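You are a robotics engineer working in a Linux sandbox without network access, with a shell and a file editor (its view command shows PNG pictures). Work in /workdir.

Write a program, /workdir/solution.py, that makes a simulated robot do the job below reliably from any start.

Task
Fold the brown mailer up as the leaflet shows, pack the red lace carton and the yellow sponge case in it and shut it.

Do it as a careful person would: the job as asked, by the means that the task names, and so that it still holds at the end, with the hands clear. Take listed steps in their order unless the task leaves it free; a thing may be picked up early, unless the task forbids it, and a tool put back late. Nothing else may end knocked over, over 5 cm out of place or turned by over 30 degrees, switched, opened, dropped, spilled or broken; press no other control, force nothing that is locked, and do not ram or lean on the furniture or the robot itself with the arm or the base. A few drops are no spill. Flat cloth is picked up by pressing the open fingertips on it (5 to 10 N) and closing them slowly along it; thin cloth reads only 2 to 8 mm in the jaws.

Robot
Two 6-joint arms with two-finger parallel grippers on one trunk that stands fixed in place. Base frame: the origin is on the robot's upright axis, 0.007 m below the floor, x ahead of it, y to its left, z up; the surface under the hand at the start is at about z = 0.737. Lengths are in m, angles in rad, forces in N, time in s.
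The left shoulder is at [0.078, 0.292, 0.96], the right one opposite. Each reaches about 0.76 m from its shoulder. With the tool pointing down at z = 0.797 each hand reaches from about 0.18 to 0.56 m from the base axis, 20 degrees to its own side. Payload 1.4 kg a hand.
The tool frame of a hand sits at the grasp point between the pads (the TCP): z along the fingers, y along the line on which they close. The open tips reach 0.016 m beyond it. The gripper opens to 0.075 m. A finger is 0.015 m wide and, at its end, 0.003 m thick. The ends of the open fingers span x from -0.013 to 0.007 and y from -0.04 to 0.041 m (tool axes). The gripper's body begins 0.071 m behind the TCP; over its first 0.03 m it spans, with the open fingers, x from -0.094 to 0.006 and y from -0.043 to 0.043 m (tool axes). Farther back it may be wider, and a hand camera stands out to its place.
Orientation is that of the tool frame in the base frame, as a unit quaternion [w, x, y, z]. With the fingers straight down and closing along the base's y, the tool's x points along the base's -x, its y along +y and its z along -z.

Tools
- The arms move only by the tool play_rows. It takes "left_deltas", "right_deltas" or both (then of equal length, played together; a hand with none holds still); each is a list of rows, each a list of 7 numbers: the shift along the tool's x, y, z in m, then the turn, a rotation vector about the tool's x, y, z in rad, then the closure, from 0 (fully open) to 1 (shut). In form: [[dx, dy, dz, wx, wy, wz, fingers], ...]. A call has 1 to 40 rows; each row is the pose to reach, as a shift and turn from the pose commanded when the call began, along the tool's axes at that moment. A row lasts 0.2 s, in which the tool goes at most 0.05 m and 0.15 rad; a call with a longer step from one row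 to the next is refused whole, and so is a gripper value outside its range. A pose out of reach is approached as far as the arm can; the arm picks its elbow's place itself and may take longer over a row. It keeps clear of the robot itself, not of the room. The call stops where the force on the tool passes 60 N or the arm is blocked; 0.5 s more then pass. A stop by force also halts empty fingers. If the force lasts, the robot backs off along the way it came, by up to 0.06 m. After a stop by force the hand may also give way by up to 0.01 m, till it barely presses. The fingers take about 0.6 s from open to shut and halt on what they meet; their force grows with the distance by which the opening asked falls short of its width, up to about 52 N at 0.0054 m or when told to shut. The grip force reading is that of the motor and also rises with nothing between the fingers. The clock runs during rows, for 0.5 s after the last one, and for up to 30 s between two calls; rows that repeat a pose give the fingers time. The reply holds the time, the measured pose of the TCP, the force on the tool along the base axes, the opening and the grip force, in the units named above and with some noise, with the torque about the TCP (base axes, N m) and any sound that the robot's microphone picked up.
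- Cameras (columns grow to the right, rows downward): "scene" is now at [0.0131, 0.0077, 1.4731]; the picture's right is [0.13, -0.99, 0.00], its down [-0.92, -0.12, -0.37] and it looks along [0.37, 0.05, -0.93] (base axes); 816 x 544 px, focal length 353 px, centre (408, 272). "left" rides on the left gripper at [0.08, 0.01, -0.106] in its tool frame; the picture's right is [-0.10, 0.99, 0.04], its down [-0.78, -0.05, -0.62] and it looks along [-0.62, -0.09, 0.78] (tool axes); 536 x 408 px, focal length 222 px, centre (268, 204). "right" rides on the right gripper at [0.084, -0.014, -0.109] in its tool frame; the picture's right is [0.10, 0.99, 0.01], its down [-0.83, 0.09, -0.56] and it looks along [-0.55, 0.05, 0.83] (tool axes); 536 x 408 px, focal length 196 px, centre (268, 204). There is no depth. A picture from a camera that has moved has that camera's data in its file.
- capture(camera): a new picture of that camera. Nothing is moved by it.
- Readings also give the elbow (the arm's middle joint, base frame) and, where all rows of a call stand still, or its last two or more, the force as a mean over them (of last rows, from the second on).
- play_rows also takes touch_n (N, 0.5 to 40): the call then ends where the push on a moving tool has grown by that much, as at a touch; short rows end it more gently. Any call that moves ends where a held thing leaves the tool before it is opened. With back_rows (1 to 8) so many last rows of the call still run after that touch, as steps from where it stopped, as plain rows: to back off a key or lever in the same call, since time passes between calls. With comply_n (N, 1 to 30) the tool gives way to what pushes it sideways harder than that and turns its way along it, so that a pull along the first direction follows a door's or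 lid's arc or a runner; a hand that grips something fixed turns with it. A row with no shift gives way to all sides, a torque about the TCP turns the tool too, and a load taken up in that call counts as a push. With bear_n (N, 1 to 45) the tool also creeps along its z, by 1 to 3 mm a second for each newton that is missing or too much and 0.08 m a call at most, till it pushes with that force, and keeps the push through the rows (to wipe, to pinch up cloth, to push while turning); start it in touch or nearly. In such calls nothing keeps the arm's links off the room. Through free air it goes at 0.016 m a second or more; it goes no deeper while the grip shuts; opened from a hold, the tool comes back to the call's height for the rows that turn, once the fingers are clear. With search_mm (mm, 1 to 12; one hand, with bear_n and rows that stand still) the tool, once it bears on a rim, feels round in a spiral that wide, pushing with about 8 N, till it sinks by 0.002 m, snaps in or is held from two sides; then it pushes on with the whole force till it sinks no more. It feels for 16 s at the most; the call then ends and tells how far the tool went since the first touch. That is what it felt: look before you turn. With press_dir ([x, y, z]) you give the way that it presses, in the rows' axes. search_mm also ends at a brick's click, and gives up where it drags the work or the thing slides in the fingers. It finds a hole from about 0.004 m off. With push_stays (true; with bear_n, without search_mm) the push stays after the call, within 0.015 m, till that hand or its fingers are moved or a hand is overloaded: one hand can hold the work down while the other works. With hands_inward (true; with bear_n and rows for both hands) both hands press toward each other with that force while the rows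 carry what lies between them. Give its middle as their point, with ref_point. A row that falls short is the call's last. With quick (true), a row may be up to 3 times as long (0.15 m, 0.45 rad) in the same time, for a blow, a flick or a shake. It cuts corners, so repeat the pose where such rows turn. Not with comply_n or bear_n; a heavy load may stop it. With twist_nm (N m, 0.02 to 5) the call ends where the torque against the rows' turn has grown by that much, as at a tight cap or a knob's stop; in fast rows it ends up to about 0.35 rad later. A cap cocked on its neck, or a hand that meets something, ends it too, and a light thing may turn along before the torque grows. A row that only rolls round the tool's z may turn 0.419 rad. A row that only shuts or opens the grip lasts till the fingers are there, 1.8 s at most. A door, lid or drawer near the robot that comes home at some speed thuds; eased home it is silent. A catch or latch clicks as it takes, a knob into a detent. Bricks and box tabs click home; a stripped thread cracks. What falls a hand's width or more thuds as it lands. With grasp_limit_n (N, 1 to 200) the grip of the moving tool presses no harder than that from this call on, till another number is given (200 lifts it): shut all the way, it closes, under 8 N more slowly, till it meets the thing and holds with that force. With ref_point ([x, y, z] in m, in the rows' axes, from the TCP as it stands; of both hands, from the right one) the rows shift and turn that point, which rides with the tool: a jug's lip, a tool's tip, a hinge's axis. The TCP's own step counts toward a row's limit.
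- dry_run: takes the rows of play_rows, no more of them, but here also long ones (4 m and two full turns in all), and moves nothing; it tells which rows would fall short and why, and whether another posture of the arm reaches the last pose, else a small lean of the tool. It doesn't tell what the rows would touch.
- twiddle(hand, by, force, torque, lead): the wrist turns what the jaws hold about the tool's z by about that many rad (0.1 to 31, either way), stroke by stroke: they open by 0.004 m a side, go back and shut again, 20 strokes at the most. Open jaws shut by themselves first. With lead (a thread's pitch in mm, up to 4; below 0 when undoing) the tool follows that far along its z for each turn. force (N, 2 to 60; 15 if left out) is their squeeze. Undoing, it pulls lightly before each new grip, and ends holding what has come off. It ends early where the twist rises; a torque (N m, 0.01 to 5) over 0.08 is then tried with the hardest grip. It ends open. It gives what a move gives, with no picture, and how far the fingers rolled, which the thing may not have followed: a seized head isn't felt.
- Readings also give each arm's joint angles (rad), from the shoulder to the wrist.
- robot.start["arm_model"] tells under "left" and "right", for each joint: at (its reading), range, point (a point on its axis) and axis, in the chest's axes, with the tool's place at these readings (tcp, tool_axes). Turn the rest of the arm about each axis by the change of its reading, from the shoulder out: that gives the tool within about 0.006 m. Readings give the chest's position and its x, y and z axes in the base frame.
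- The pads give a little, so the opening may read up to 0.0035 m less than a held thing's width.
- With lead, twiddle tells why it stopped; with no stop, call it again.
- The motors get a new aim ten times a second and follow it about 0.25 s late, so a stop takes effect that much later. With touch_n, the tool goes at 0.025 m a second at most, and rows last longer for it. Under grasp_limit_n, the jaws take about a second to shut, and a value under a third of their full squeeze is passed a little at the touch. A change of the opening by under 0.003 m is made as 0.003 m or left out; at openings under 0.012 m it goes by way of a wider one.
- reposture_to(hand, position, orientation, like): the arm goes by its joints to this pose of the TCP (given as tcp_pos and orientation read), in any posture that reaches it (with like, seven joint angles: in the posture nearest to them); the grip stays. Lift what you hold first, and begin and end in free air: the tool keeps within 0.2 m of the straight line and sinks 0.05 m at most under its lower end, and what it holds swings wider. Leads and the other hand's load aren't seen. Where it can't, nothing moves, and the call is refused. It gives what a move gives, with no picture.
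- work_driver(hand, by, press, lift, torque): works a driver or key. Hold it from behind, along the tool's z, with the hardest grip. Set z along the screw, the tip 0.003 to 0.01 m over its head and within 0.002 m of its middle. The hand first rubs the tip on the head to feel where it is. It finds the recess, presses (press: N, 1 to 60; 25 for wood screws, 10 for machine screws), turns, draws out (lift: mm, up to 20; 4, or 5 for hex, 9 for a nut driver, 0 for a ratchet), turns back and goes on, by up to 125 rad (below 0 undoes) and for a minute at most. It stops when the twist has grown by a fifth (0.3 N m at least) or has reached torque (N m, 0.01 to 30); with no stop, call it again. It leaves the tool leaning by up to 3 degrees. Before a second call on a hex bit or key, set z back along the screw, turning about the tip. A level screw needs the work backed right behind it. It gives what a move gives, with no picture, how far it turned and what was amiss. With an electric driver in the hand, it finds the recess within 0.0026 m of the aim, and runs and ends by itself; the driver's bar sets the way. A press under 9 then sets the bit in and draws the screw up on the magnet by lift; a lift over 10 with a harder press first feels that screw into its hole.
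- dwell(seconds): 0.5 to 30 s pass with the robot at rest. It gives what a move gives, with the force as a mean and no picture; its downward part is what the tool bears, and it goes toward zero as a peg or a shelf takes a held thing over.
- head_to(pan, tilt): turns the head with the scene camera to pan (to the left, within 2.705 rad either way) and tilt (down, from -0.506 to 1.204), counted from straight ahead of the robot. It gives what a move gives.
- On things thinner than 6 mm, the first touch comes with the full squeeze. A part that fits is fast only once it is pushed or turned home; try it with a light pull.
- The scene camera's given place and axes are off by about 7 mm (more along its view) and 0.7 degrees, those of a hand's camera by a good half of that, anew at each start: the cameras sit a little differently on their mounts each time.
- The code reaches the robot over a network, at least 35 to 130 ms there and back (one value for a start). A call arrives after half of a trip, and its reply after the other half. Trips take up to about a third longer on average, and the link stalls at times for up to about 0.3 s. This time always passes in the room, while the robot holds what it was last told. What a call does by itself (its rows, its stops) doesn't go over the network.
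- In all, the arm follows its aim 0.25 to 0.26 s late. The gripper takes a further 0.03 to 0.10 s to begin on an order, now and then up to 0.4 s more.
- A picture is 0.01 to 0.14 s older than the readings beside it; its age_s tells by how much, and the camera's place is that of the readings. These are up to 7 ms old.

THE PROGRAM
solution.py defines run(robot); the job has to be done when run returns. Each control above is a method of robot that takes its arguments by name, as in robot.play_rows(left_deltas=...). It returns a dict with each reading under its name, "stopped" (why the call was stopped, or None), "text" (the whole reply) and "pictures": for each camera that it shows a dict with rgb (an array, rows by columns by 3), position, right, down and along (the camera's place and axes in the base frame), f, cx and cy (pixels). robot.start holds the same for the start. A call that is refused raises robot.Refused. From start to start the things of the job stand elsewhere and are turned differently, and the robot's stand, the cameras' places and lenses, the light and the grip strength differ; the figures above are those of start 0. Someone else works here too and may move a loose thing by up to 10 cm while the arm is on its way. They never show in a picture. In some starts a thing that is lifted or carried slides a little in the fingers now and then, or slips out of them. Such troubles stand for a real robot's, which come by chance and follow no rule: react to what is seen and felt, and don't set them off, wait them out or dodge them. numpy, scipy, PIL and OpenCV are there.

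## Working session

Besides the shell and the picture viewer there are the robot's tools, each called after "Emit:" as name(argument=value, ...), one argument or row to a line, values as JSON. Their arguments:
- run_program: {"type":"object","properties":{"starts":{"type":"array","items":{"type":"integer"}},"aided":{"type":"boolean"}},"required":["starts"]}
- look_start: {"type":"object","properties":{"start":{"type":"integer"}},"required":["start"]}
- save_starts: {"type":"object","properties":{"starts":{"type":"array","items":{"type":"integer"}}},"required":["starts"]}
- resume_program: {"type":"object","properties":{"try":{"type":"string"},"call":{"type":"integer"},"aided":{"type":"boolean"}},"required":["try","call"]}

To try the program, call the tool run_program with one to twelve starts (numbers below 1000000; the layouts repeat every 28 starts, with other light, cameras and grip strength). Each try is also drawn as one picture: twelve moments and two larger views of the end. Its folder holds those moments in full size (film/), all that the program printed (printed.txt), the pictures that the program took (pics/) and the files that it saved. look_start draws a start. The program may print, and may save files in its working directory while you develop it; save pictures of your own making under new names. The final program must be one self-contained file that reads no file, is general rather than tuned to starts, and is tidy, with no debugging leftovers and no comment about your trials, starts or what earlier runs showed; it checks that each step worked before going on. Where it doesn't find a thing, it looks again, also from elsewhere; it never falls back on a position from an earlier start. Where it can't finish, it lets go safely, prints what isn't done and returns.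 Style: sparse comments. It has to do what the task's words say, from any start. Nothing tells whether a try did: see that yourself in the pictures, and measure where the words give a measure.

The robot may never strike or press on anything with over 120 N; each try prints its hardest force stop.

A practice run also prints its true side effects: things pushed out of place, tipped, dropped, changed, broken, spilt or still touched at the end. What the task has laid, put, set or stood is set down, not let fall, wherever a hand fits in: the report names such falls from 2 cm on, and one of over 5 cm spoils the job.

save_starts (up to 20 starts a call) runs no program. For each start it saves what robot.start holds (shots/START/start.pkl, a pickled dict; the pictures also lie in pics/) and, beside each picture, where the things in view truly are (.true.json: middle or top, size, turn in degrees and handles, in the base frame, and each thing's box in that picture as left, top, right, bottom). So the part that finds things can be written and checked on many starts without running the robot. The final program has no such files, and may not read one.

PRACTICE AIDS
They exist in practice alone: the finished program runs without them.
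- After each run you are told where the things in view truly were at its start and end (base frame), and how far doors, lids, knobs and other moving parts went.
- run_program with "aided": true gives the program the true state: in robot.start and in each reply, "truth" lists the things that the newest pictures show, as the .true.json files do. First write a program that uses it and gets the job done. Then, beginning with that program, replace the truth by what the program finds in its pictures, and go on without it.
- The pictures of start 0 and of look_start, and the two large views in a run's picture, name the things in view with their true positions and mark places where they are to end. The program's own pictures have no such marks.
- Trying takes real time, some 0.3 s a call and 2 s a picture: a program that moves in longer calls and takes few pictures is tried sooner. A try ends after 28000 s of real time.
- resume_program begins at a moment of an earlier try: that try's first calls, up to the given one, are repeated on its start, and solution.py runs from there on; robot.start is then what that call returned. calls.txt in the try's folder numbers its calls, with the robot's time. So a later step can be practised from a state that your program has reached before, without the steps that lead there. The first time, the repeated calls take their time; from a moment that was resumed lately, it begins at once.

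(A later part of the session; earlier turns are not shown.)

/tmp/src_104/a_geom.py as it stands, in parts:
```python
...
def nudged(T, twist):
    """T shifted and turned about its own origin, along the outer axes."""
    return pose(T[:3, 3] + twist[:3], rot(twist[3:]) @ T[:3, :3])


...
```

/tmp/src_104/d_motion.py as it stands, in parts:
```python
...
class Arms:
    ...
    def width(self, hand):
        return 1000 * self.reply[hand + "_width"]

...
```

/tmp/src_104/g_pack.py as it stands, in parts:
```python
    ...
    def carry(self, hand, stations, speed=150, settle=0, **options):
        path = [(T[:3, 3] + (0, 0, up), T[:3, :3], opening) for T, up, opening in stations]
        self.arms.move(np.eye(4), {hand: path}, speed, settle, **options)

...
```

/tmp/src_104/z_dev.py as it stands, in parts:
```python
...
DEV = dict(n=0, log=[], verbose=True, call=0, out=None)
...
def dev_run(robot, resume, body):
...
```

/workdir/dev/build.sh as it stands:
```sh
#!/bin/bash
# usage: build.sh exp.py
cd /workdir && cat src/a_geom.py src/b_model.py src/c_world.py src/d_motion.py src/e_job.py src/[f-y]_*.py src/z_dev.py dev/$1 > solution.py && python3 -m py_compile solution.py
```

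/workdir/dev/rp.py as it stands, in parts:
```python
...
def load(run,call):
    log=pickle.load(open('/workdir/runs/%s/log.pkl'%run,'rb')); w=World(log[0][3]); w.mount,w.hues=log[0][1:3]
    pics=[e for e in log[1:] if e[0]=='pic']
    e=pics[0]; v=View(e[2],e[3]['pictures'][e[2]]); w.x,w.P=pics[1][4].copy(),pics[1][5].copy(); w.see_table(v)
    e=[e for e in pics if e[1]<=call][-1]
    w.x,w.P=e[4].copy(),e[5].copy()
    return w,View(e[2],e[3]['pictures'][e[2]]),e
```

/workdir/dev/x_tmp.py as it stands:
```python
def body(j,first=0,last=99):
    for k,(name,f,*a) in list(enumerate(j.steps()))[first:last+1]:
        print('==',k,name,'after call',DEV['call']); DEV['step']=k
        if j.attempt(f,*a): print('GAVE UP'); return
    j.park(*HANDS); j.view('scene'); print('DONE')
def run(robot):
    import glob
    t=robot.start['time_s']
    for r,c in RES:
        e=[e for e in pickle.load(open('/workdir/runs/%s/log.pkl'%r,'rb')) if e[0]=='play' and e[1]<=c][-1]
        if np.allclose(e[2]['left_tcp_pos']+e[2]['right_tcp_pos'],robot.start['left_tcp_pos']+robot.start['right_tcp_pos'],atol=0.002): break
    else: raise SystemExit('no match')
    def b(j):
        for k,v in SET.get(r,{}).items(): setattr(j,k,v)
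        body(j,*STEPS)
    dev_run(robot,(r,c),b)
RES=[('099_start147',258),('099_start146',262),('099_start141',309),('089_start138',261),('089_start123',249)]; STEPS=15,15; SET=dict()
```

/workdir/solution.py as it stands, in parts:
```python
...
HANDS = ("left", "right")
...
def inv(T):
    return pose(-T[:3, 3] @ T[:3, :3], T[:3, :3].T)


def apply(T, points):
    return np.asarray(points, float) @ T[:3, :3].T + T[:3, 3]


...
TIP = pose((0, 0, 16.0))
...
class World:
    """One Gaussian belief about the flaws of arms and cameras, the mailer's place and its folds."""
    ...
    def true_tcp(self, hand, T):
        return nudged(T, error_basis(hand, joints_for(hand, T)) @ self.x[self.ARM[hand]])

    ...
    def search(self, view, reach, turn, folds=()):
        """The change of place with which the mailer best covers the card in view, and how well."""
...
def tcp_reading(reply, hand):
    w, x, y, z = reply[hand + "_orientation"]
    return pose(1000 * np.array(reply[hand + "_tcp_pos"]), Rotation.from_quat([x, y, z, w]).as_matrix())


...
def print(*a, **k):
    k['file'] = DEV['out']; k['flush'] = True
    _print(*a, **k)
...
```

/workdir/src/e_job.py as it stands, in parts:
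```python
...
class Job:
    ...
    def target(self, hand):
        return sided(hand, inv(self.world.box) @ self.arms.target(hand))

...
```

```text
truly, at the start (base frame, m): brown mailer middle [0.379, -0.124, 0.729], turned -99.0 degrees; red lace carton middle [0.346, 0.31, 0.736], turned 36.0 degrees; brown mailer inside top [0.383, -0.124, 0.73], turned -99.0 degrees; yellow sponge case middle [0.463, -0.389, 0.736], turned -132.0 degrees; brown mailer right wall top middle [0.352, -0.296, 0.729], turned to 0.0 degrees (shut 90.0, open 0.0); brown mailer right inner wall middle [0.346, -0.33, 0.729], turned to 0.0 degrees (shut 90.0, open 0.0); brown mailer right outer wall middle [0.357, -0.262, 0.729], turned to 0.0 degrees (shut 90.0, open 0.0); brown mailer right front ear middle [0.262, -0.242, 0.729], turned to -0.0 degrees (shut 90.0, open 0.0); brown mailer right back ear middle [0.454, -0.272, 0.729], turned to 0.0 degrees (shut 90.0, open 0.0); brown mailer front wall middle [0.282, -0.108, 0.729], turned to 0.0 degrees (shut 90.0, open 0.0); brown mailer back wall middle [0.476, -0.139, 0.729], turned to -0.0 degrees (shut 90.0, open 0.0); brown mailer right lid wing middle [0.554, -0.273, 0.729], turned to 0.0 degrees (shut 90.0, open 0.0); lace stud middle [0.644, 0.41, 0.744], turned -86.0 degrees; lace stud middle [0.647, 0.368, 0.744], turned -86.0 degrees; lace stud middle [0.65, 0.326, 0.744], turned -86.0 degrees; brown mailer lid middle [0.571, -0.154, 0.729], turned to 0.0 degrees (shut 90.0, open 0.0)
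truly, at the end (base frame, m): red lace carton middle [0.416, 0.039, 0.739], turned -2.0 degrees; brown mailer left wall top middle [0.412, 0.103, 0.792], turned to 91.3 degrees (shut 90.0, open 0.0); brown mailer right wall top middle [0.406, -0.107, 0.792], turned to 91.2 degrees (shut 90.0, open 0.0); brown mailer left outer wall middle [0.412, 0.107, 0.761], turned to 89.6 degrees (shut 90.0, open 0.0); brown mailer right outer wall middle [0.406, -0.11, 0.761], turned to 89.6 degrees (shut 90.0, open 0.0); brown mailer left inner wall middle [0.412, 0.099, 0.761], turned to 88.0 degrees (shut 90.0, open 0.0); brown mailer right inner wall middle [0.406, -0.103, 0.761], turned to 88.2 degrees (shut 90.0, open 0.0); brown mailer right lid wing middle [0.406, -0.099, 0.766], turned to 89.1 degrees (shut 90.0, open 0.0); lace stud middle [0.644, 0.41, 0.744], turned -86.0 degrees; lace stud middle [0.653, 0.284, 0.744], turned -86.0 degrees; lace stud middle [0.656, 0.242, 0.744], turned -86.0 degrees; brown mailer front wall middle [0.342, 0.0, 0.76], turned to 89.2 degrees (shut 90.0, open 0.0); lace holder middle [0.681, 0.328, 0.734], turned -86.0 degrees; brown mailer lid middle [0.409, -0.002, 0.79], turned to 90.8 degrees (shut 90.0, open 0.0); orange elastic lace middle [0.684, 0.286, 0.744]
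truly, parts that move: brown mailer right wall top turns from 90 (shut) to 0 (open) degrees: 0 at the start, 0 to 96.1 on the way, 91.2 at the end; brown mailer right inner wall turns from 90 (shut) to 0 (open) degrees: 0 at the start, 0 to 110 on the way, 88.2 at the end; brown mailer right outer wall turns from 90 (shut) to 0 (open) degrees: 0 at the start, 0 to 90.3 on the way, 89.6 at the end; brown mailer right front ear turns from 90 (shut) to 0 (open) degrees: -0 at the start, -33.6 to 146.8 on the way, 89.6 at the end; brown mailer right back ear turns from 90 (shut) to 0 (open) degrees: 0 at the start, 0 to 146.7 on the way, 89.6 at the end; brown mailer front wall turns from 90 (shut) to 0 (open) degrees: 0 at the start, 0 to 148.2 on the way, 89.2 at the end; brown mailer back wall turns from 90 (shut) to 0 (open) degrees: -0 at the start, -0.1 to 91.2 on the way, 91.2 at the end; brown mailer right lid wing turns from 90 (shut) to 0 (open) degrees: 0 at the start, 0 to 151.3 on the way, 89.1 at the end

start 157: the program ran to its end; ended at 710 s after 332 calls; force stops 0; side effects: none; picture: runs/105_start157/film.png
truly, at the start (base frame, m): brown mailer middle [0.39, -0.028, 0.736], turned -96.0 degrees; red lace carton middle [0.543, 0.359, 0.743], turned 129.0 degrees; brown mailer inside top [0.394, -0.028, 0.737], turned -96.0 degrees; yellow sponge case middle [0.342, -0.357, 0.743], turned 151.0 degrees; brown mailer right front ear middle [0.28, -0.152, 0.736], turned to -0.0 degrees (shut 90.0, open 0.0); brown mailer right outer wall middle [0.376, -0.167, 0.736], turned to 0.0 degrees (shut 90.0, open 0.0); brown mailer front wall middle [0.292, -0.018, 0.736], turned to 0.0 degrees (shut 90.0, open 0.0); brown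 mailer right wall top middle [0.372, -0.202, 0.736], turned to 0.0 degrees (shut 90.0, open 0.0); brown mailer right inner wall middle [0.369, -0.236, 0.736], turned to 0.0 degrees (shut 90.0, open 0.0); brown mailer right back ear middle [0.472, -0.171, 0.736], turned to 0.0 degrees (shut 90.0, open 0.0); brown mailer back wall middle [0.487, -0.037, 0.736], turned to -0.0 degrees (shut 90.0, open 0.0); brown mailer left front ear middle [0.307, 0.116, 0.736], turned to -0.0 degrees (shut 90.0, open 0.0); brown mailer left outer wall middle [0.404, 0.112, 0.736], turned to 0.0 degrees (shut 90.0, open 0.0); brown mailer right lid wing middle [0.573, -0.167, 0.736], turned to 0.0 degrees (shut 90.0, open 0.0); brown mailer lid middle [0.583, -0.047, 0.736], turned to 0.0 degrees (shut 90.0, open 0.0); brown mailer left wall top middle [0.407, 0.146, 0.736], turned to 0.0 degrees (shut 90.0, open 0.0)
truly, at the end (base frame, m): brown mailer left wall top middle [0.398, 0.103, 0.799], turned to 91.2 degrees (shut 90.0, open 0.0); brown mailer right wall top middle [0.4, -0.107, 0.799], turned to 89.9 degrees (shut 90.0, open 0.0); brown mailer left outer wall middle [0.398, 0.106, 0.767], turned to 89.6 degrees (shut 90.0, open 0.0); brown mailer right outer wall middle [0.4, -0.111, 0.767], turned to 89.6 degrees (shut 90.0, open 0.0); brown mailer left inner wall middle [0.398, 0.099, 0.767], turned to 88.2 degrees (shut 90.0, open 0.0); brown mailer left lid wing middle [0.398, 0.095, 0.773], turned to 89.1 degrees (shut 90.0, open 0.0); brown mailer right inner wall middle [0.399, -0.104, 0.768], turned to 89.4 degrees (shut 90.0, open 0.0); brown mailer right lid wing middle [0.399, -0.099, 0.773], turned to 89.7 degrees (shut 90.0, open 0.0); red t-shirt middle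 [0.668, -0.388, 0.766], its own corners (two of the hem, then the upper outer ends) [[0.589, -0.384, 0.736], [0.661, -0.383, 0.735], [0.706, -0.491, 0.735], [0.622, -0.306, 0.735]], the middle of its top edge [0.748, -0.42, 0.739], 20% lying open; brown mailer lid middle [0.399, -0.002, 0.796], turned to 90.8 degrees (shut 90.0, open 0.0); brown mailer front wall middle [0.332, -0.003, 0.767], turned to 89.2 degrees (shut 90.0, open 0.0); lace stud middle [0.684, 0.281, 0.751], turned -96.0 degrees
truly, parts that move: brown mailer right front ear turns from 90 (shut) to 0 (open) degrees: -0 at the start, -46.2 to 148.1 on the way, 90 at the end; brown mailer right outer wall turns from 90 (shut) to 0 (open) degrees: 0 at the start, -0.2 to 90.4 on the way, 89.6 at the end; brown mailer front wall turns from 90 (shut) to 0 (open) degrees: 0 at the start, 0 to 151.3 on the way, 89.2 at the end; brown mailer right wall top turns from 90 (shut) to 0 (open) degrees: 0 at the start, 0 to 99.1 on the way, 89.9 at the end; brown mailer right inner wall turns from 90 (shut) to 0 (open) degrees: 0 at the start, 0 to 110.1 on the way, 89.4 at the end; brown mailer right back ear turns from 90 (shut) to 0 (open) degrees: 0 at the start, 0 to 148.8 on the way, 89.6 at the end; brown mailer back wall turns from 90 (shut) to 0 (open) degrees: -0 at the start, -0 to 91.2 on the way, 91.2 at the end; brown mailer left front ear turns from 90 (shut) to 0 (open) degrees: -0 at the start, -46.2 to 147.8 on the way, 89.6 at the end
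```

```bash
cd /workdir && for d in runs/105_*; do echo $d $(grep "RETRY\|DONE\|GAVE\|Error" $d/log.txt|cut -c1-75|uniq -c) $(grep TRUE $d/log.txt | tail -1 | grep -o "lid=[0-9]* tuck=[0-9]*"); done; dev/l2 105_start152 10 45 150
```

```text
runs/105_start148 1 DONE lid=91 tuck=89
runs/105_start149 1 DONE lid=91 tuck=89
runs/105_start150 1 DONE lid=91 tuck=89
runs/105_start151 1 DONE lid=91 tuck=89
runs/105_start152 1 DONE lid=91 tuck=89
runs/105_start153 1 DONE lid=91 tuck=89
runs/105_start154 1 DONE lid=91 tuck=89
runs/105_start155 1 DONE lid=91 tuck=89
runs/105_start156 1 DONE lid=91 tuck=89
runs/105_start157 1 DONE lid=91 tuck=89
== 10 pack the carton after call 192
#193 L [-335,-191,230] w0 | R [307,-204,231] w0 
  seen 39 scene 303 of 375 [406.8  -7.3 730.1 -89.3] lid=-2 tuck=-3 Rwing=-3
item carton [-344.3  -60.5] 51.95008087158203
#196 L [-346,-60,160] w75 
#197 L [-345,-60,89] w75 
#199 L [-345,-63,31] w75 
#200 L [-345,-64,8] w75 
#201 L [-344,-64,8] w56 
#202 L [-345,-63,8] w46  heard: crack
#203 L [-345,-63,8] w56 
#204 L [-345,-63,8] w45 
#205 L [-345,-63,8] w56 
#206 L [-345,-63,8] w45 
#207 L [-345,-63,8] w56 
#208 L [-345,-63,8] w44 
#209 L [-345,-63,8] w56 
#210 L [-345,-63,8] w44 
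#211 L [-345,-63,8] w56 
#212 L [-345,-63,8] w44 
#213 L [-345,-63,8] w56 
#214 L [-345,-63,8] w43 
#215 L [-345,-63,8] w56 
#216 L [-345,-63,8] w43 
#217 L [-345,-65,47] w75 
item width 49.397071838378906
#218 L [-216,-8,109] w0 | R [215,-13,108] w0 
#219 L [-330,-198,229] w0 | R [312,-204,229] w0 
  seen 40 scene 316 of 377 [407.4  -7.2 730.  -89.4] lid=-3 tuck=-2 Lwing=1 Rwing=-2
item carton [-344.2  -61.1] 49.64849090576172
#222 L [-344,-61,160] w75 
#223 L [-345,-61,88] w75 
#225 L [-345,-64,31] w75 
#226 L [-345,-65,9] w75 
#227 L [-345,-64,8] w56 
#228 L [-345,-65,8] w46 
#229 L [-345,-65,8] w56 
#230 L [-345,-65,8] w45 
#231 L [-345,-65,8] w56 
```

```bash
cd /workdir && cat dev/grips.py; cat > dev/grips2.py <<'EOF'
import sys,glob,re,pickle
sys.path.insert(0,'/workdir')
import numpy as np
from solution import *
import builtins; print=builtins.print
for d in sorted(sum([glob.glob('/workdir/runs/'+a) for a in sys.argv[1:]],[])):
    try: t=open(d+'/log.txt').read(); log=pickle.load(open(d+'/log.pkl','rb'))
    except: continue
    m=re.search(r'pack the carton after call (\d+)',t); n=re.search(r'pack the case after call (\d+)',t)
    if not m or not n: continue
    s=''
    for e in log:
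        if e[0]=='play' and int(m[1])<e[1]<=int(n[1]):
            for h in HANDS:
                o=e[4][h]
                if 40<o<47:
                    r=e[2]; c=[x for x in r.get('truth',[]) if 'carton' in x['name']]
                    s+=' %.1f/%.1f/%.1fN%s'%(o,1000*r[h+'_width'],r[h+'_gripper_force'],'!CRACK' if 'crack' in r['text'] else '')
    print(d[-12:],s[:int(150)])
EOF
python3 dev/grips2.py '105_*' '099_*' '089_*'
```

```text
import sys,pickle,glob,re
for d in sorted(glob.glob('/workdir/runs/*')):
    if int(d.split('/')[-1][:3])<int(sys.argv[1]): continue
    try: log=pickle.load(open(d+'/log.pkl','rb'))
    except Exception: continue
    out=''; P=[e for e in log if e[0]=='play']
    for a,e,n in zip(P,P[1:],P[2:]):
        for h in ('left','right'):
            if a[4][h] in (56,58,28) and e[4][h]<48 and e[4][h]>0:
                out+=' | #%d %s op%.1f w%.1f g%.1f>%.1f'%(e[1],h[0],e[4][h],1000*e[2][h+'_width'],e[2][h+'_gripper_force'],n[2][h+'_gripper_force'])
    print(d.split('/')[-1],out)
089_start121  45.5/46.1/1.0N 45.1/44.5/50.9N 45.1/44.5/50.8N 45.1/44.5/51.2N 45.1/44.5/51.2N 45.1/44.5/51.2N 45.1/44.5/51.1N 45.1/44.5/51.1N 45.1/44.5/50.7N 45.1/4
089_start123  45.5/45.9/2.3N 45.5/45.9/1.9N 45.5/45.9/2.5N 45.5/45.9/2.5N 45.5/45.9/1.9N 45.5/45.9/2.4N 45.5/45.9/2.2N 45.5/45.9/2.0N 45.5/45.9/2.5N
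089_start128  45.5/45.0/11.8N 45.5/45.0/11.3N 45.5/45.0/11.5N 45.5/45.0/11.2N 45.5/45.0/11.5N 45.5/45.0/11.4N 45.5/45.0/11.1N 45.5/45.0/11.0N 45.5/45.0/11.4N
089_start133  45.5/44.8/9.8N 45.5/44.8/9.5N 45.5/44.8/9.4N 45.5/44.8/9.8N 45.5/44.8/9.6N 45.5/44.8/10.0N 45.5/44.8/9.5N 45.5/44.8/9.5N 45.5/44.8/9.9N
089_start137  45.5/45.0/9.8N 45.5/45.0/10.2N 45.5/45.0/10.8N 45.5/45.0/9.6N 45.5/45.0/10.1N 45.5/45.0/9.6N 45.5/45.0/9.9N 45.5/45.0/10.1N 45.5/45.0/10.3N
089_start138  45.5/46.0/0.9N 45.1/45.6/2.8N 45.1/45.6/2.6N 45.1/45.6/2.6N 45.1/45.6/3.4N 45.1/45.6/2.8N 45.1/45.6/2.8N 45.1/45.6/3.3N 45.1/45.6/2.9N 45.1/45.6/2.3N
099_start140  45.5/45.2/10.7N 45.5/45.2/10.9N 45.5/45.2/11.0N 45.5/45.2/10.7N 45.5/46.0/0.2N 45.1/45.7/3.9N 45.1/45.7/4.1N 45.1/45.7/4.0N 45.1/45.7/3.0N 45.1/45.7/
099_start141  45.5/44.9/9.4N 45.5/44.9/9.2N 45.5/44.9/9.5N 45.5/44.9/9.4N 45.5/44.9/9.9N 45.5/44.9/9.3N 45.5/44.9/9.7N 45.5/44.9/9.1N 45.5/44.9/9.3N
099_start142  45.5/44.9/46.7N 45.5/44.9/46.6N 45.5/44.9/46.6N 45.5/44.8/47.0N 45.5/44.8/46.5N 45.5/44.8/46.2N 45.5/44.8/46.3N 45.5/44.8/46.9N 45.5/44.8/46.5N 45.5/
099_start143  45.5/45.1/10.9N 45.5/45.1/11.0N 45.5/45.1/11.0N 45.5/45.1/11.4N 45.5/45.1/10.6N 45.5/45.1/11.3N 45.5/45.1/11.3N 45.5/45.1/11.1N 45.5/45.1/11.3N
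099_start144  45.5/45.5/12.3N 45.5/45.5/12.7N 45.5/45.5/12.6N 45.5/45.5/12.8N 45.5/45.5/13.2N 45.5/45.5/12.4N 45.5/45.5/12.3N 45.5/45.5/12.9N 45.5/45.5/13.0N
099_start145  45.5/45.2/11.6N 45.5/45.2/12.1N 45.5/45.2/11.3N 45.5/45.2/11.6N 45.5/45.2/11.3N 45.5/45.2/11.8N 45.5/45.2/12.3N 45.5/45.2/12.2N 45.5/45.2/11.4N
099_start146  45.5/45.1/10.3N 45.5/45.1/10.8N 45.5/45.1/10.3N 45.5/45.1/10.5N 45.5/45.1/10.6N 45.5/45.1/10.4N 45.5/45.1/11.3N 45.5/45.1/10.2N 45.5/45.1/10.2N
099_start147  45.5/45.2/12.1N 45.5/45.2/11.6N 45.5/45.2/12.3N 45.5/45.2/12.2N 45.5/45.2/12.4N 45.5/45.2/12.4N 45.5/45.2/12.4N 45.5/45.2/12.5N 45.5/45.2/12.5N
105_start148  45.5/44.9/9.1N 45.5/44.9/8.1N 45.5/44.9/8.8N 45.5/44.9/8.5N 45.5/44.9/8.2N 45.5/44.9/8.4N 45.5/44.9/8.6N 45.5/44.9/8.7N 45.5/44.9/8.8N
105_start149  45.5/46.0/0.7N 45.1/45.8/4.3N 45.1/45.8/3.9N 45.1/45.6/3.3N 45.1/45.6/3.2N 45.1/45.6/3.2N 45.1/45.6/2.9N 45.1/45.6/3.7N 45.1/45.6/4.1N 45.1/45.8/4.3N
105_start150  45.5/45.1/13.4N 45.5/45.1/12.9N 45.5/45.1/13.1N 45.5/45.1/13.9N 45.5/45.1/12.8N 45.5/45.1/13.1N 45.5/45.1/12.8N 45.5/45.1/13.8N 45.5/45.1/13.2N
105_start151  45.5/45.3/11.0N 45.5/45.3/10.6N 45.5/45.3/10.7N 45.5/45.3/11.2N 45.5/45.3/11.0N 45.5/45.3/10.8N 45.5/45.3/10.7N 45.5/45.3/10.5N 45.5/45.3/10.8N
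105_start152  45.5/45.9/0.0N!CRACK 45.1/44.9/0.0N 44.7/44.9/0.1N 44.3/43.9/0.0N 43.9/43.9/0.1N 43.5/43.9/0.0N 43.1/42.8/0.1N 42.7/42.8/0.1N 45.5/46.1/0.1N 45.1/45.
105_start153  45.5/45.1/11.0N 45.5/45.1/11.2N 45.5/45.1/11.8N 45.5/45.1/11.6N 45.5/45.1/11.8N 45.5/45.1/11.1N 45.5/45.1/10.8N 45.5/45.1/11.1N 45.5/45.1/11.2N
105_start154  45.5/44.8/10.2N 45.5/44.8/9.8N 45.5/44.8/10.4N 45.5/44.8/10.4N 45.5/44.8/9.6N 45.5/44.8/10.4N 45.5/44.8/10.1N 45.5/44.8/10.0N 45.5/44.8/10.4N
105_start155  45.5/44.6/44.7N 45.5/44.6/44.2N 45.5/44.6/44.6N 45.5/44.6/44.7N 45.5/44.6/44.4N 45.5/44.6/44.1N 45.5/44.6/44.6N 45.5/44.6/44.3N 45.5/44.6/44.2N
105_start156  45.5/46.0/0.3N 45.1/45.5/2.6N 45.1/45.5/2.6N 45.1/45.5/2.6N 45.1/45.5/3.1N 45.1/45.5/2.6N 45.1/45.5/2.7N 45.1/45.5/2.3N 45.1/45.5/2.4N 45.1/45.5/3.2N
105_start157  45.5/46.0/1.4N 45.1/45.8/4.6N 45.1/45.8/3.8N 45.1/45.8/4.3N 45.1/45.5/3.9N 45.1/45.5/3.9N 45.1/45.5/3.7N 45.1/45.5/3.3N 45.1/45.5/3.8N 45.1/45.8/4.7N
```

```bash
cd /workdir && grep -l crack runs/*/log.txt | while read f; do d=$(dirname $f); n=$(grep -m1 crack $f | cut -d' ' -f1 | tr -d '#'); echo $d $(grep -m1 crack $f | cut -c1-90); grep -E "^ *$n[ :.]" $d/calls.txt | cut -c1-200; done; ls dev; grep -l grasp_limit dev/*.py
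```

```text
runs/049_start13 #203 t440 | L [-29,-5,14] e[1,3,3] F[-2,-4,1] w58 BOX[0.413,0.008,0.737] -94.0 3 lid=-3 he
203 440.3 s play_rows
runs/065_start0 #166 t364 | L [-420,-84,9] e[1,0,1] F[1,0,0] w38 heard: crack
166 363.8 s play_rows
runs/066_start0 #180 t387 | L [-248,-2,9] e[0,-2,1] F[0,0,0] w42 heard: crack
180 387.3 s play_rows
runs/067_start0 #176 t387 | L [-419,-83,4] e[1,0,1] F[0,-1,-1] w42 heard: crack
176 387.2 s play_rows
runs/072_start10 #191 t406 | L [-343,32,5] e[0,-3,-3] F[0,-1,0] w40 heard: crack
191 406.5 s play_rows
runs/078_start20 #180 t396 | L [-365,87,8] e[-2,0,0] F[-1,-1,0] w44 heard: crack stopped in row 5 (left ha
180 395.7 s play_rows
runs/078_start25 #173 t378 | L [-370,-23,8] e[0,0,0] F[0,-2,1] w44 heard: crack stopped in row 5 (left han
173 377.8 s play_rows
runs/078_start26 #183 t412 | L [-358,-45,8] e[1,0,0] F[0,1,-1] w45 heard: crack stopped in row 5 (left han
183 412.1 s play_rows
runs/079_start20 #191 t409 | L [-364,88,9] e[0,1,1] F[0,0,3] w44 heard: crack stopped in row 3 (left hand)
191 409.1 s play_rows
runs/080_start20 #254 t514 | L [-365,87,8] e[-1,0,0] F[1,3,-1] w46 heard: crack
254 513.6 s play_rows
runs/105_start152 #202 t460 | L [-345,-63,8] e[-1,0,0] F[-1,1,1] w46 heard: crack
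202 460.2 s play_rows
ajar.py
backs.py
base0.py
both.sh
build.sh
call
cl.py
e1.py
e2.py
ears.py
ed.py
fake.py
final.sh
fit0.py
fit_004_start1.pkl
fit_004_start13.pkl
fit_005_start13.pkl
fit_005_start21.pkl
geo.py
grips.py
grips2.py
items.py
kin0.py
kin1.py
l2
layouts.py
lg
lidbias.py
log
mos.py
palm.py
picks.py
pv.py
reach.py
refit.py
res.sh
rp.py
scan2.py
scan3.py
show.py
side.py
sum
t1.py
t2.py
t3.py
tk
tk.py
tops.py
util.py
x.py
x_dry.py
x_e.py
x_g.py
x_res.py
x_tmp.py
x_tuck.py
dev/x_e.py
```

```bash
cd /workdir && python3 - <<'EOF'
import pickle,sys
sys.path.insert(0,'/workdir')
import numpy as np
from solution import *
import builtins; print=builtins.print
log=pickle.load(open('runs/105_start152/log.pkl','rb'))
for e in log:
    if e[0]=='play' and 199<=e[1]<=204 or e[0]=='play' and 236<=e[1]<=262 and e[1]%2==0:
        r=e[2]; c=[x for x in r.get('truth',[]) if 'carton' in x['name']]
        print(e[1],round(r['time_s'],1),round(e[4]['left'],1),r['left_width'],r['left_gripper_force'],r['left_contact_force'],[ (x['centre'],x.get('size'),x['yaw']) for x in c])
EOF
cat runs/105_start152/printed.txt | tail -5
```

```text
199 454.9 75.0 0.075 0.1 [0.0, -0.1, 1.9] [([0.347, 0.332, 0.74], [0.11, 0.046, 0.018], -83.0)]
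200 457.1 75.0 0.075 0.1 [-0.3, 0.6, 3.1] [([0.347, 0.332, 0.74], [0.11, 0.046, 0.018], -83.0)]
201 458.3 56.0 0.0559 0.0 [-1.2, 0.3, -0.2] [([0.347, 0.332, 0.74], [0.11, 0.046, 0.018], -83.0)]
202 460.2 45.5 0.0459 0.0 [0.5, 0.6, 0.8] [([0.347, 0.332, 0.74], [0.11, 0.046, 0.018], -83.0)]
203 461.5 56.0 0.0559 0.1 [0.7, 0.2, 0.6] [([0.347, 0.332, 0.74], [0.11, 0.046, 0.018], -83.0)]
204 462.7 45.1 0.0449 0.0 [0.2, -0.1, 0.7] [([0.347, 0.332, 0.74], [0.11, 0.046, 0.018], -83.0)]
236 506.9 43.9 0.044 0.0 [-0.2, -0.9, -0.9] [([0.347, 0.332, 0.74], [0.11, 0.046, 0.018], -83.0)]
238 509.6 43.5 0.044 0.1 [-0.4, -0.6, -0.5] [([0.347, 0.332, 0.74], [0.11, 0.046, 0.018], -83.0)]
240 511.8 43.1 0.0432 1.4 [-0.1, -0.7, 0.0] [([0.347, 0.332, 0.74], [0.11, 0.046, 0.018], -83.0)]
242 514.3 42.7 0.0428 3.1 [0.0, 0.0, 0.1] [([0.347, 0.332, 0.74], [0.11, 0.046, 0.018], -82.0)]
244 518.0 42.7 0.0427 1.6 [-2.1, 1.5, 0.1] [([0.402, 0.179, 0.756], [0.11, 0.046, 0.018], 0.0)]
246 520.8 42.7 0.0427 1.8 [-3.1, 3.5, -0.3] [([0.411, 0.029, 0.813], [0.11, 0.046, 0.018], 0.0)]
248 522.9 42.7 0.0427 2.3 [-0.5, -0.5, 2.0] [([0.416, 0.029, 0.747], [0.11, 0.046, 0.018], 0.0)]
250 524.6 42.7 0.0427 2.1 [-1.7, -0.4, 2.6] [([0.42, 0.03, 0.743], [0.11, 0.046, 0.018], 0.0)]
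252 527.7 56.7 0.0568 0.0 [4.7, -3.7, -2.0] [([0.42, 0.03, 0.743], [0.11, 0.046, 0.018], 0.0)]
254 533.8 0.0 0.0 40.2 [0.1, -1.0, -1.9] [([0.42, 0.03, 0.743], [0.11, 0.046, 0.018], 0.0)]
260 537.6 0.0 0.0 39.9 [0.2, 0.1, -0.6] [([0.42, 0.03, 0.743], [0.11, 0.046, 0.018], 0.0)]
```

```bash
cd /workdir && cat dev/x_e.py | head -40; grep -v "^#\|TRUE" runs/080_start20/log.txt | cut -c1-200 | head -30; for r in 065_start0 066_start0 067_start0 072_start10 078_start20 079_start20; do ls runs/$r/*.py 2>/dev/null; done; grep -n "grasp_limit" /tmp/src_076/g_pack.py /tmp/src_085/g_pack.py
```

```text
def body(j):
    h='left'; T=j.arms.target(h); DEV['verbose']=False
    def rep(tag):
        r=j.arms.reply; print(tag,'w %.1f f %.1f'%(j.arms.width(h),r[h+'_gripper_force']),re.findall('heard.*',r['text']),[ {k:v for k,v in t.items() if k not in('name','foot_top_z')} for t in r['truth'] if 'lace carton' in t['name']])
    for lim,dz in ((1,0),(2,0),(3,0),(3,-5),(4,-5),(4,-5),(5,-5),(6,-5),(7,-5)):
        j.carry(h,[(T,dz,58)],settle=2)
        j.arms.opening[h]=0
        j.carry(h,[(T,dz,0)],settle=10,grasp_limit_n=lim); rep((lim,dz))
        if (lim,dz)==(3,0): j.view(h)
    j.view(h)
def run(robot): dev_run(robot,('065_start0',165),body)
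> air 49 45.8:46.1/g0 45.6:46.1/g0 45.4:45.0/g0 45.2:45.0/g0 45.0:45.0/g0 44.8:45.0/g0 44.6:45.0/g0
> air 52 45.8:46.1/g0 45.6:46.1/g0 45.4:45.0/g0 45.2:45.0/g0 45.0:45.0/g0 44.8:45.0/g0 44.6:45.0/g0
> air 60 45.8:46.1/g0 45.6:46.1/g0 45.4:45.0/g0 45.2:45.0/g0 45.0:45.0/g0 44.8:45.0/g0 44.6:45.0/g0
> on 52 45.8:46.1/g0 45.6:46.1/g0 45.6:46.1/g0 45.4:45.5/g2 45.4:45.7/g2 45.2:45.4/g4 45.2:45.7/g2
> on 60 45.8:45.7/g1 45.6:46.1/g1 45.6:46.1/g0 45.4:45.5/g2 45.4:45.7/g2 45.2:45.4/g3 45.2:45.5/g0CRACK
> lim 1 44.3:44.6/g0 43.0:42.7/g0 0.0:40.0/g2
> lim 2 44.3:43.0/g0 43.0:41.9/g0 0.0:39.2/g6
> lim 3 44.3:45.4/g0 43.0:42.3/g0 0.0:39.1/g6
> lim 4 44.3:45.2/g0 43.0:42.1/g0 0.0:39.4/g3
runs/065_start0/solution.py
runs/066_start0/solution.py
runs/067_start0/solution.py
runs/072_start10/solution.py
runs/078_start20/solution.py
runs/079_start20/solution.py
```

```bash
cd /workdir && for r in 065_start0 066_start0 067_start0 072_start10 078_start20 079_start20; do echo "== $r"; awk '/def pick/,/def (set_down|pack)/' runs/$r/solution.py | grep -n "grasp, 0\|limit" | cut -c1-170; grep -h "^SQUEEZE" runs/$r/solution.py; done; grep -h "^(" runs/06[678]_start0/log.txt | cut -c1-60; tail -22 runs/080_start20/solution.py | cut -c1-220
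```

```text
== 065_start0
11:        self.carry(hand, [(grasp, 40, MAX_OPENING), (grasp, 0, MAX_OPENING)], 100)
12:        self.carry(hand, [(grasp, 0, 0)], settle=5, grasp_limit_n=9)
16:        self.carry(hand, [(grasp, 0, MAX_OPENING), (grasp, 80, MAX_OPENING)])
== 066_start0
11:        self.carry(hand, [(grasp, 40, MAX_OPENING), (grasp, 0, MAX_OPENING)], 100)
13:        self.carry(hand, [(grasp, 0, 0)], settle=10, grasp_limit_n=4)
17:        self.carry(hand, [(grasp, 0, MAX_OPENING), (grasp, 80, MAX_OPENING)])
== 067_start0
11:        self.carry(hand, [(grasp, 40, MAX_OPENING), (grasp, 0, MAX_OPENING)], 100)
13:        self.carry(hand, [(grasp, 0, 0)], settle=10, grasp_limit_n=4)
17:        self.carry(hand, [(grasp, 0, MAX_OPENING), (grasp, 80, MAX_OPENING)])
== 072_start10
12:        self.carry(hand, [(grasp, 40, MAX_OPENING), (grasp, 0, MAX_OPENING)], 100)
14:        self.carry(hand, [(grasp, 0, 0)], settle=10, grasp_limit_n=1.5)
18:        self.carry(hand, [(grasp, 0, MAX_OPENING), (grasp, 80, MAX_OPENING)])
== 078_start20
14:        self.carry(hand, [(grasp, 40, MAX_OPENING), (grasp, 0, MAX_OPENING)], 100)
15:        self.carry(hand, [(grasp, 0, width)], settle=4)
== 079_start20
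14:        self.carry(hand, [(grasp, 40, MAX_OPENING), (grasp, 0, MAX_OPENING)], 100)
15:        self.carry(hand, [(grasp, 0, width)], settle=4)
(1, 0) w 43.8 f 3.6 [] [{'centre': [0.296, 0.432, 0.746], 's
(2, 0) w 43.6 f 4.2 [] [{'centre': [0.296, 0.432, 0.746], 's
(3, 0) w 43.3 f 4.0 [] [{'centre': [0.296, 0.432, 0.746], 's
(3, -5) w 43.1 f 3.9 [] [{'centre': [0.295, 0.432, 0.746], '
(4, -5) w 41.8 f 4.6 ['heard: crack'] [{'centre': [0.295, 0.
(4, -5) w 40.7 f 5.2 [] [{'centre': [0.295, 0.432, 0.746], '
(5, -5) w 40.7 f 4.2 [] [{'centre': [0.295, 0.432, 0.746], '
(6, -5) w 40.7 f 4.4 [] [{'centre': [0.295, 0.432, 0.746], '
(7, -5) w 40.7 f 4.8 [] [{'centre': [0.295, 0.432, 0.746], '
    a = j.tip(h); j.look(h); b = j.tip(h)
    print('   tip moved', between(a, b)[:3], np.degrees(between(a, b)[3:]), 'play', j.world.x[j.world.PLAY][:3], np.degrees(j.world.x[j.world.PLAY][3:]))
def dev_sync(j):
    """believe the true folds, then look"""
    j.view('scene'); f = dict(DEV['f'])
    for k in CREASES: j.world.expect(k, f.get(k, 0), 0.5)
    j.world.loosen(4, 1.5); j.look('scene')
def body(j):
    h='left'; T=j.arms.target(h); up=[40]
    def cl(o,n=2,**k):
        j.carry(h,[(T,up[0],o)],settle=n,**k); r=j.arms.reply
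        return '%.1f:%.1f/g%.0f%s'%(o,j.arms.width(h),r[h+'_gripper_force'],'CRACK'*('crack' in r['text']))
    DEV['verbose']=False
    cl(75)
    for a in (49,52,60):
        print('> air',a,*[(cl(a),cl(o))[1] for o in (45.8,45.6,45.4,45.2,45.0,44.8,44.6)])
    cl(75); up[0]=0; cl(75)
    for a in (52,60):
        print('> on',a,*[(cl(a),cl(o))[1] for o in (45.8,45.6,45.6,45.4,45.4,45.2,45.2)])
    for n in (1,2,3,4):
        print('> lim',n,*[(cl(52),cl(o,6,grasp_limit_n=n))[1] for o in (44.3,43,0)])
def run(robot): dev_run(robot, ('078_start20',179), body)
```

```bash
cd /workdir && cat > dev/grips2.py <<'EOF'
import sys,glob,re,pickle
sys.path.insert(0,'/workdir')
import numpy as np
from solution import *
import builtins; print=builtins.print
rows=[]
for d in sorted(sum([glob.glob('/workdir/runs/'+a) for a in sys.argv[1:]],[])):
    try: t=open(d+'/log.txt').read(); log=pickle.load(open(d+'/log.pkl','rb'))
    except: continue
    m=re.search(r'pack the carton after call (\d+)',t); n=re.search(r'pack the case after call (\d+)',t)
    if not m: continue
    P=[e for e in log if e[0]=='play' and int(m[1])<e[1]<=(int(n[1]) if n else 9999)]
    for a,e in zip(P,P[1:]):
        for h in HANDS:
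            o=e[4][h]
            if 45<o<47 and a[4][h]==56:
                r=e[2]; c=[[x for x in q[2].get('truth',[]) if 'carton' in x['name']] for q in (a,e)]
                w=World(log[0][3]); w.x=e[5]; T=w.true_tcp(h,tcp_reading(a[2],h))@TIP
                s=''
                if c[0] and c[1]:
                    off=apply(inv(T),1000*np.array(c[0][0]['centre'])); yaw=(np.degrees(np.arctan2(T[1,1],T[0,1]))-c[0][0]['yaw'])%180-90
                    s='off %s yaw %.0f moved %.0f %.0f'%(off.round(0).tolist(),yaw,1000*np.linalg.norm(np.subtract(c[0][0]['centre'],c[1][0]['centre'])),c[1][0]['yaw']-c[0][0]['yaw'])
                rows.append((r[h+'_gripper_force'],'%s %.1f/%.1f/%.1fN dt %.1f %s %s'%(d.split('/')[-1],o,1000*r[h+'_width'],r[h+'_gripper_force'],r['time_s']-a[2]['time_s'],s,'CRACK'*('crack' in r['text']))))
for r in sorted(rows): print(r[1])
EOF
python3 dev/grips2.py '105_*' '099_*' '089_*' '08[4-8]_*' | awk 'NR%1==0' | cut -c1-100
```

```text
105_start152 45.1/44.9/0.0N dt 1.2 off [-6.0, 7.0, 1.0] yaw -0 moved 0 0 
105_start152 45.1/45.1/0.0N dt 1.3 off [-6.0, 7.0, 1.0] yaw 2 moved 0 0 
105_start152 45.5/45.9/0.0N dt 1.9 off [-6.0, 8.0, 1.0] yaw -0 moved 0 0 CRACK
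105_start152 45.5/46.1/0.1N dt 1.3 off [-7.0, 6.0, 2.0] yaw 2 moved 0 0 
099_start140 45.5/46.0/0.2N dt 1.1 off [-4.0, 1.0, -2.0] yaw -0 moved 1 0 
105_start156 45.5/46.0/0.3N dt 5.8 off [6.0, -2.0, -9.0] yaw 1 moved 0 1 
105_start149 45.5/46.0/0.7N dt 5.8 off [0.0, 5.0, -2.0] yaw 1 moved 0 0 
089_start138 45.5/46.0/0.9N dt 5.8 off [-6.0, 1.0, 4.0] yaw 1 moved 1 0 
089_start121 45.5/46.1/1.0N dt 5.7 off [-1.0, 3.0, -3.0] yaw -0 moved 1 0 
105_start157 45.5/46.0/1.4N dt 5.8 off [-10.0, 1.0, 4.0] yaw 1 moved 1 0 
089_start123 45.5/45.9/2.3N dt 1.0 off [-2.0, -4.0, 0.0] yaw 0 moved 2 0 
105_start156 45.1/45.5/2.6N dt 1.0 off [6.0, -2.0, -9.0] yaw 0 moved 0 0 
089_start138 45.1/45.6/2.8N dt 1.1 off [-6.0, 1.0, 4.0] yaw 1 moved 1 0 
099_start140 45.1/45.7/3.9N dt 1.1 off [-4.0, 2.0, -2.0] yaw -0 moved 0 0 
105_start149 45.1/45.8/4.3N dt 1.2 off [0.0, 4.0, -3.0] yaw 0 moved 0 0 
105_start157 45.1/45.8/4.6N dt 1.2 off [-10.0, 1.0, 4.0] yaw 1 moved 0 0 
088_start19 45.5/44.5/9.1N dt 1.4 off [3.0, 4.0, -0.0] yaw -1 moved 0 0 
105_start148 45.5/44.9/9.1N dt 1.4 off [2.0, -7.0, -0.0] yaw 0 moved 0 0 
099_start141 45.5/44.9/9.4N dt 1.3 off [4.0, 1.0, -3.0] yaw -1 moved 1 0 
089_start133 45.5/44.8/9.8N dt 1.0 off [-11.0, -5.0, 9.0] yaw 0 moved 2 0 
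089_start137 45.5/45.0/9.8N dt 1.8 off [1.0, -6.0, -1.0] yaw -1 moved 3 -1 
105_start154 45.5/44.8/10.2N dt 1.4 off [-1.0, 0.0, -3.0] yaw -1 moved 1 0 
099_start146 45.5/45.1/10.3N dt 1.3 off [-11.0, -2.0, 3.0] yaw 1 moved 1 0 
099_start140 45.5/45.2/10.7N dt 1.3 off [-2.0, 1.0, -3.0] yaw 0 moved 1 0 
099_start143 45.5/45.1/10.9N dt 1.0 off [-3.0, -5.0, -3.0] yaw -1 moved 0 0 
105_start151 45.5/45.3/11.0N dt 1.2 off [1.0, 1.0, -3.0] yaw 1 moved 1 0 
105_start153 45.5/45.1/11.0N dt 1.4 off [-9.0, -6.0, 2.0] yaw 0 moved 0 0 
099_start145 45.5/45.2/11.6N dt 1.4 off [11.0, 6.0, -5.0] yaw -1 moved 1 0 
089_start128 45.5/45.0/11.8N dt 1.4 off [1.0, -2.0, -5.0] yaw 1 moved 0 1 
099_start147 45.5/45.2/12.1N dt 1.4 off [0.0, -6.0, -5.0] yaw 0 moved 2 0 
099_start144 45.5/45.5/12.3N dt 1.5 off [-9.0, -9.0, 1.0] yaw 1 moved 2 0 
105_start150 45.5/45.1/13.4N dt 1.4 off [-4.0, -1.0, 6.0] yaw 1 moved 1 0 
105_start155 45.5/44.6/44.7N dt 1.5 off [-3.0, 8.0, -0.0] yaw 1 moved 2 0 
099_start142 45.5/44.9/46.7N dt 1.1 off [-2.0, -7.0, -5.0] yaw -2 moved 0 0 
089_start121 45.1/44.5/50.9N dt 1.2 off [-0.0, 4.0, -3.0] yaw -0 moved 0 0 
```

```bash
cd /workdir && cat > dev/x_c.py <<'EOF'
def body(j):
    h='left'; T0=j.arms.target(h); rng=np.random.default_rng(1); DEV['verbose']=False; S={'T':T0}
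    def cl(o,n=1,**k):
        t=j.arms.reply['time_s']
        try: j.carry(h,[(S['T'],0,o)],settle=n,**k)
        except Failed as e: return 'FAIL'
        r=j.arms.reply
        return '%.1f/%.0f/%.1fs%s'%(j.arms.width(h),r[h+'_gripper_force'],r['time_s']-t,'CRACK'*('crack' in j.arms.heard))
    out=[]
    for i in range(N):
        if i: S['T']=nudged(T0,np.r_[T0[:3,1]*rng.uniform(-2,2),0,0,np.radians(rng.uniform(-1.5,1.5))])
        out.append(strategy(cl,i))
        if 'crack' in j.arms.heard: break
    print('>',len(out),*out)
def run(robot): dev_run(robot,RES,body)
EOF
cat > dev/gx.sh <<'EOF'
#!/bin/bash
cd /workdir; (cat dev/x_c.py; echo "RES=$1; N=$2"; echo "$3") > dev/x_tmp.py; dev/build.sh x_tmp.py
EOF
chmod +x dev/gx.sh; dev/gx.sh "('105_start152',200)" 60 "def strategy(cl,i): cl(56); return cl(45.5 if i%2==0 else 45.1)"
```

```text
(no output)
```

Emit:
resume_program(
  try="105_start152",
  call=200,
)

```text
start 152: the program ran to its end; ended at 569 s after 82 calls; force stops 0; side effects: lace carton broken; picture: runs/106_start152/film.png
truly, at the start (base frame, m): brown mailer middle [0.397, 0.002, 0.733], turned -72.0 degrees; red lace carton middle [0.347, 0.332, 0.74], turned -83.0 degrees; brown mailer inside top [0.401, 0.003, 0.734], turned -72.0 degrees; yellow sponge case middle [0.35, -0.339, 0.74], turned -41.0 degrees; brown mailer right front ear middle [0.348, -0.157, 0.733], turned to -0.0 degrees (shut 90.0, open 0.0); brown mailer front wall middle [0.304, -0.029, 0.733], turned to 0.0 degrees (shut 90.0, open 0.0); brown mailer right outer wall middle [0.441, -0.131, 0.733], turned to 0.0 degrees (shut 90.0, open 0.0); brown mailer right wall top middle [0.452, -0.164, 0.733], turned to 0.0 degrees (shut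 90.0, open 0.0); brown mailer right inner wall middle [0.463, -0.197, 0.733], turned to 0.0 degrees (shut 90.0, open 0.0); brown mailer left wall top middle [0.342, 0.168, 0.733], turned to 0.0 degrees (shut 90.0, open 0.0); brown mailer left inner wall middle [0.331, 0.2, 0.733], turned to 0.0 degrees (shut 90.0, open 0.0); brown mailer left outer wall middle [0.353, 0.135, 0.733], turned to 0.0 degrees (shut 90.0, open 0.0); brown mailer left front ear middle [0.263, 0.099, 0.733], turned to -0.0 degrees (shut 90.0, open 0.0); brown mailer right back ear middle [0.531, -0.096, 0.733], turned to 0.0 degrees (shut 90.0, open 0.0); brown mailer back wall middle [0.49, 0.033, 0.733], turned to -0.0 degrees (shut 90.0, open 0.0); brown mailer left back ear middle [0.446, 0.16, 0.733], turned to 0.0 degrees (shut 90.0, open 0.0)
truly, at the end (base frame, m): brown mailer middle [0.406, -0.011, 0.733], turned -89.0 degrees; red lace carton middle [0.349, 0.329, 0.74], turned -81.0 degrees; brown mailer inside top [0.41, -0.01, 0.734], turned -89.0 degrees; yellow sponge case middle [0.35, -0.339, 0.74], turned -41.0 degrees; brown mailer left front ear middle [0.366, 0.094, 0.763], turned to 89.6 degrees (shut 90.0, open 0.0); brown mailer left outer wall middle [0.404, 0.098, 0.764], turned to 89.6 degrees (shut 90.0, open 0.0); brown mailer left wall top middle [0.404, 0.095, 0.796], turned to 89.8 degrees (shut 90.0, open 0.0); brown mailer left inner wall middle [0.404, 0.091, 0.765], turned to 89.5 degrees (shut 90.0, open 0.0); brown mailer left back ear middle [0.441, 0.095, 0.763], turned to 89.6 degrees (shut 90.0, open 0.0); brown mailer left lid wing middle [0.473, 0.111, 0.862], turned to 0.0 degrees (shut 90.0, open 0.0); lace stud middle [0.59, 0.493, 0.748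], turned -84.0 degrees; lace holder middle [0.629, 0.412, 0.738], turned -85.0 degrees; brown mailer right front ear middle [0.37, -0.116, 0.763], turned to 89.6 degrees (shut 90.0, open 0.0); brown mailer right wall top middle [0.408, -0.116, 0.796], turned to 90.9 degrees (shut 90.0, open 0.0); brown mailer right lid wing middle [0.477, -0.13, 0.862], turned to 0.3 degrees (shut 90.0, open 0.0); brown mailer front wall middle [0.338, -0.012, 0.764], turned to 88.8 degrees (shut 90.0, open 0.0)
truly, parts that move: brown mailer right front ear turns from 90 (shut) to 0 (open) degrees: -0 at the start, -62.9 to 148.1 on the way, 89.6 at the end; brown mailer front wall turns from 90 (shut) to 0 (open) degrees: 0 at the start, 0 to 156.2 on the way, 88.8 at the end; brown mailer right outer wall turns from 90 (shut) to 0 (open) degrees: 0 at the start, -0.2 to 90.4 on the way, 89.6 at the end; brown mailer right wall top turns from 90 (shut) to 0 (open) degrees: 0 at the start, 0 to 98.9 on the way, 90.9 at the end; brown mailer right inner wall turns from 90 (shut) to 0 (open) degrees: 0 at the start, 0 to 108.1 on the way, 88.4 at the end; brown mailer left wall top turns from 90 (shut) to 0 (open) degrees: 0 at the start, -0.1 to 91.2 on the way, 89.8 at the end; brown mailer left inner wall turns from 90 (shut) to 0 (open) degrees: 0 at the start, 0 to 110.7 on the way, 89.5 at the end; brown mailer left outer wall turns from 90 (shut) to 0 (open) degrees: 0 at the start, -0.1 to 90.3 on the way, 89.6 at the end
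```

```bash
cd /workdir && tail -3 runs/106_start152/log.txt | cut -c1-1200
```

```text
#282 t569 | L [-345,-63,8] e[0,-1,0] F[-2,1,-1] w46  heard: crack
> 41 46.1/0/5.9s 45.7/3/1.2s 45.9/1/1.0s 45.6/4/1.3s 45.9/2/1.7s 45.6/4/1.3s 45.9/2/1.0s 45.6/4/1.3s 45.7/1/5.9s 45.6/4/1.2s 45.9/2/1.3s 45.6/3/1.3s 45.9/2/1.3s 45.6/4/1.0s 45.9/2/1.3s 45.6/4/1.2s 45.9/2/1.4s 45.7/4/1.0s 46.1/2/5.9s 45.6/4/1.2s 45.9/2/5.9s 45.6/4/1.0s 45.9/1/1.2s 45.6/4/1.3s 45.7/1/1.2s 45.6/4/1.2s 45.7/1/1.2s 45.6/4/1.2s 45.9/2/1.3s 45.7/5/1.2s 46.1/1/1.0s 45.6/4/1.3s 45.9/2/1.4s 45.6/3/1.2s 45.9/2/1.3s 45.6/4/1.3s 45.9/2/1.2s 45.6/4/1.0s 45.7/1/1.0s 45.7/4/1.2s 45.7/0/1.5sCRACK
```

```bash
cd /workdir && dev/gx.sh "('105_start152',200)" 27 "def strategy(cl,i): cl(56); o=[44,43,42,41,40,38,0,0,0][i//3]; return '%d:'%o+cl(o,3)"
```

```text
(no output)
```

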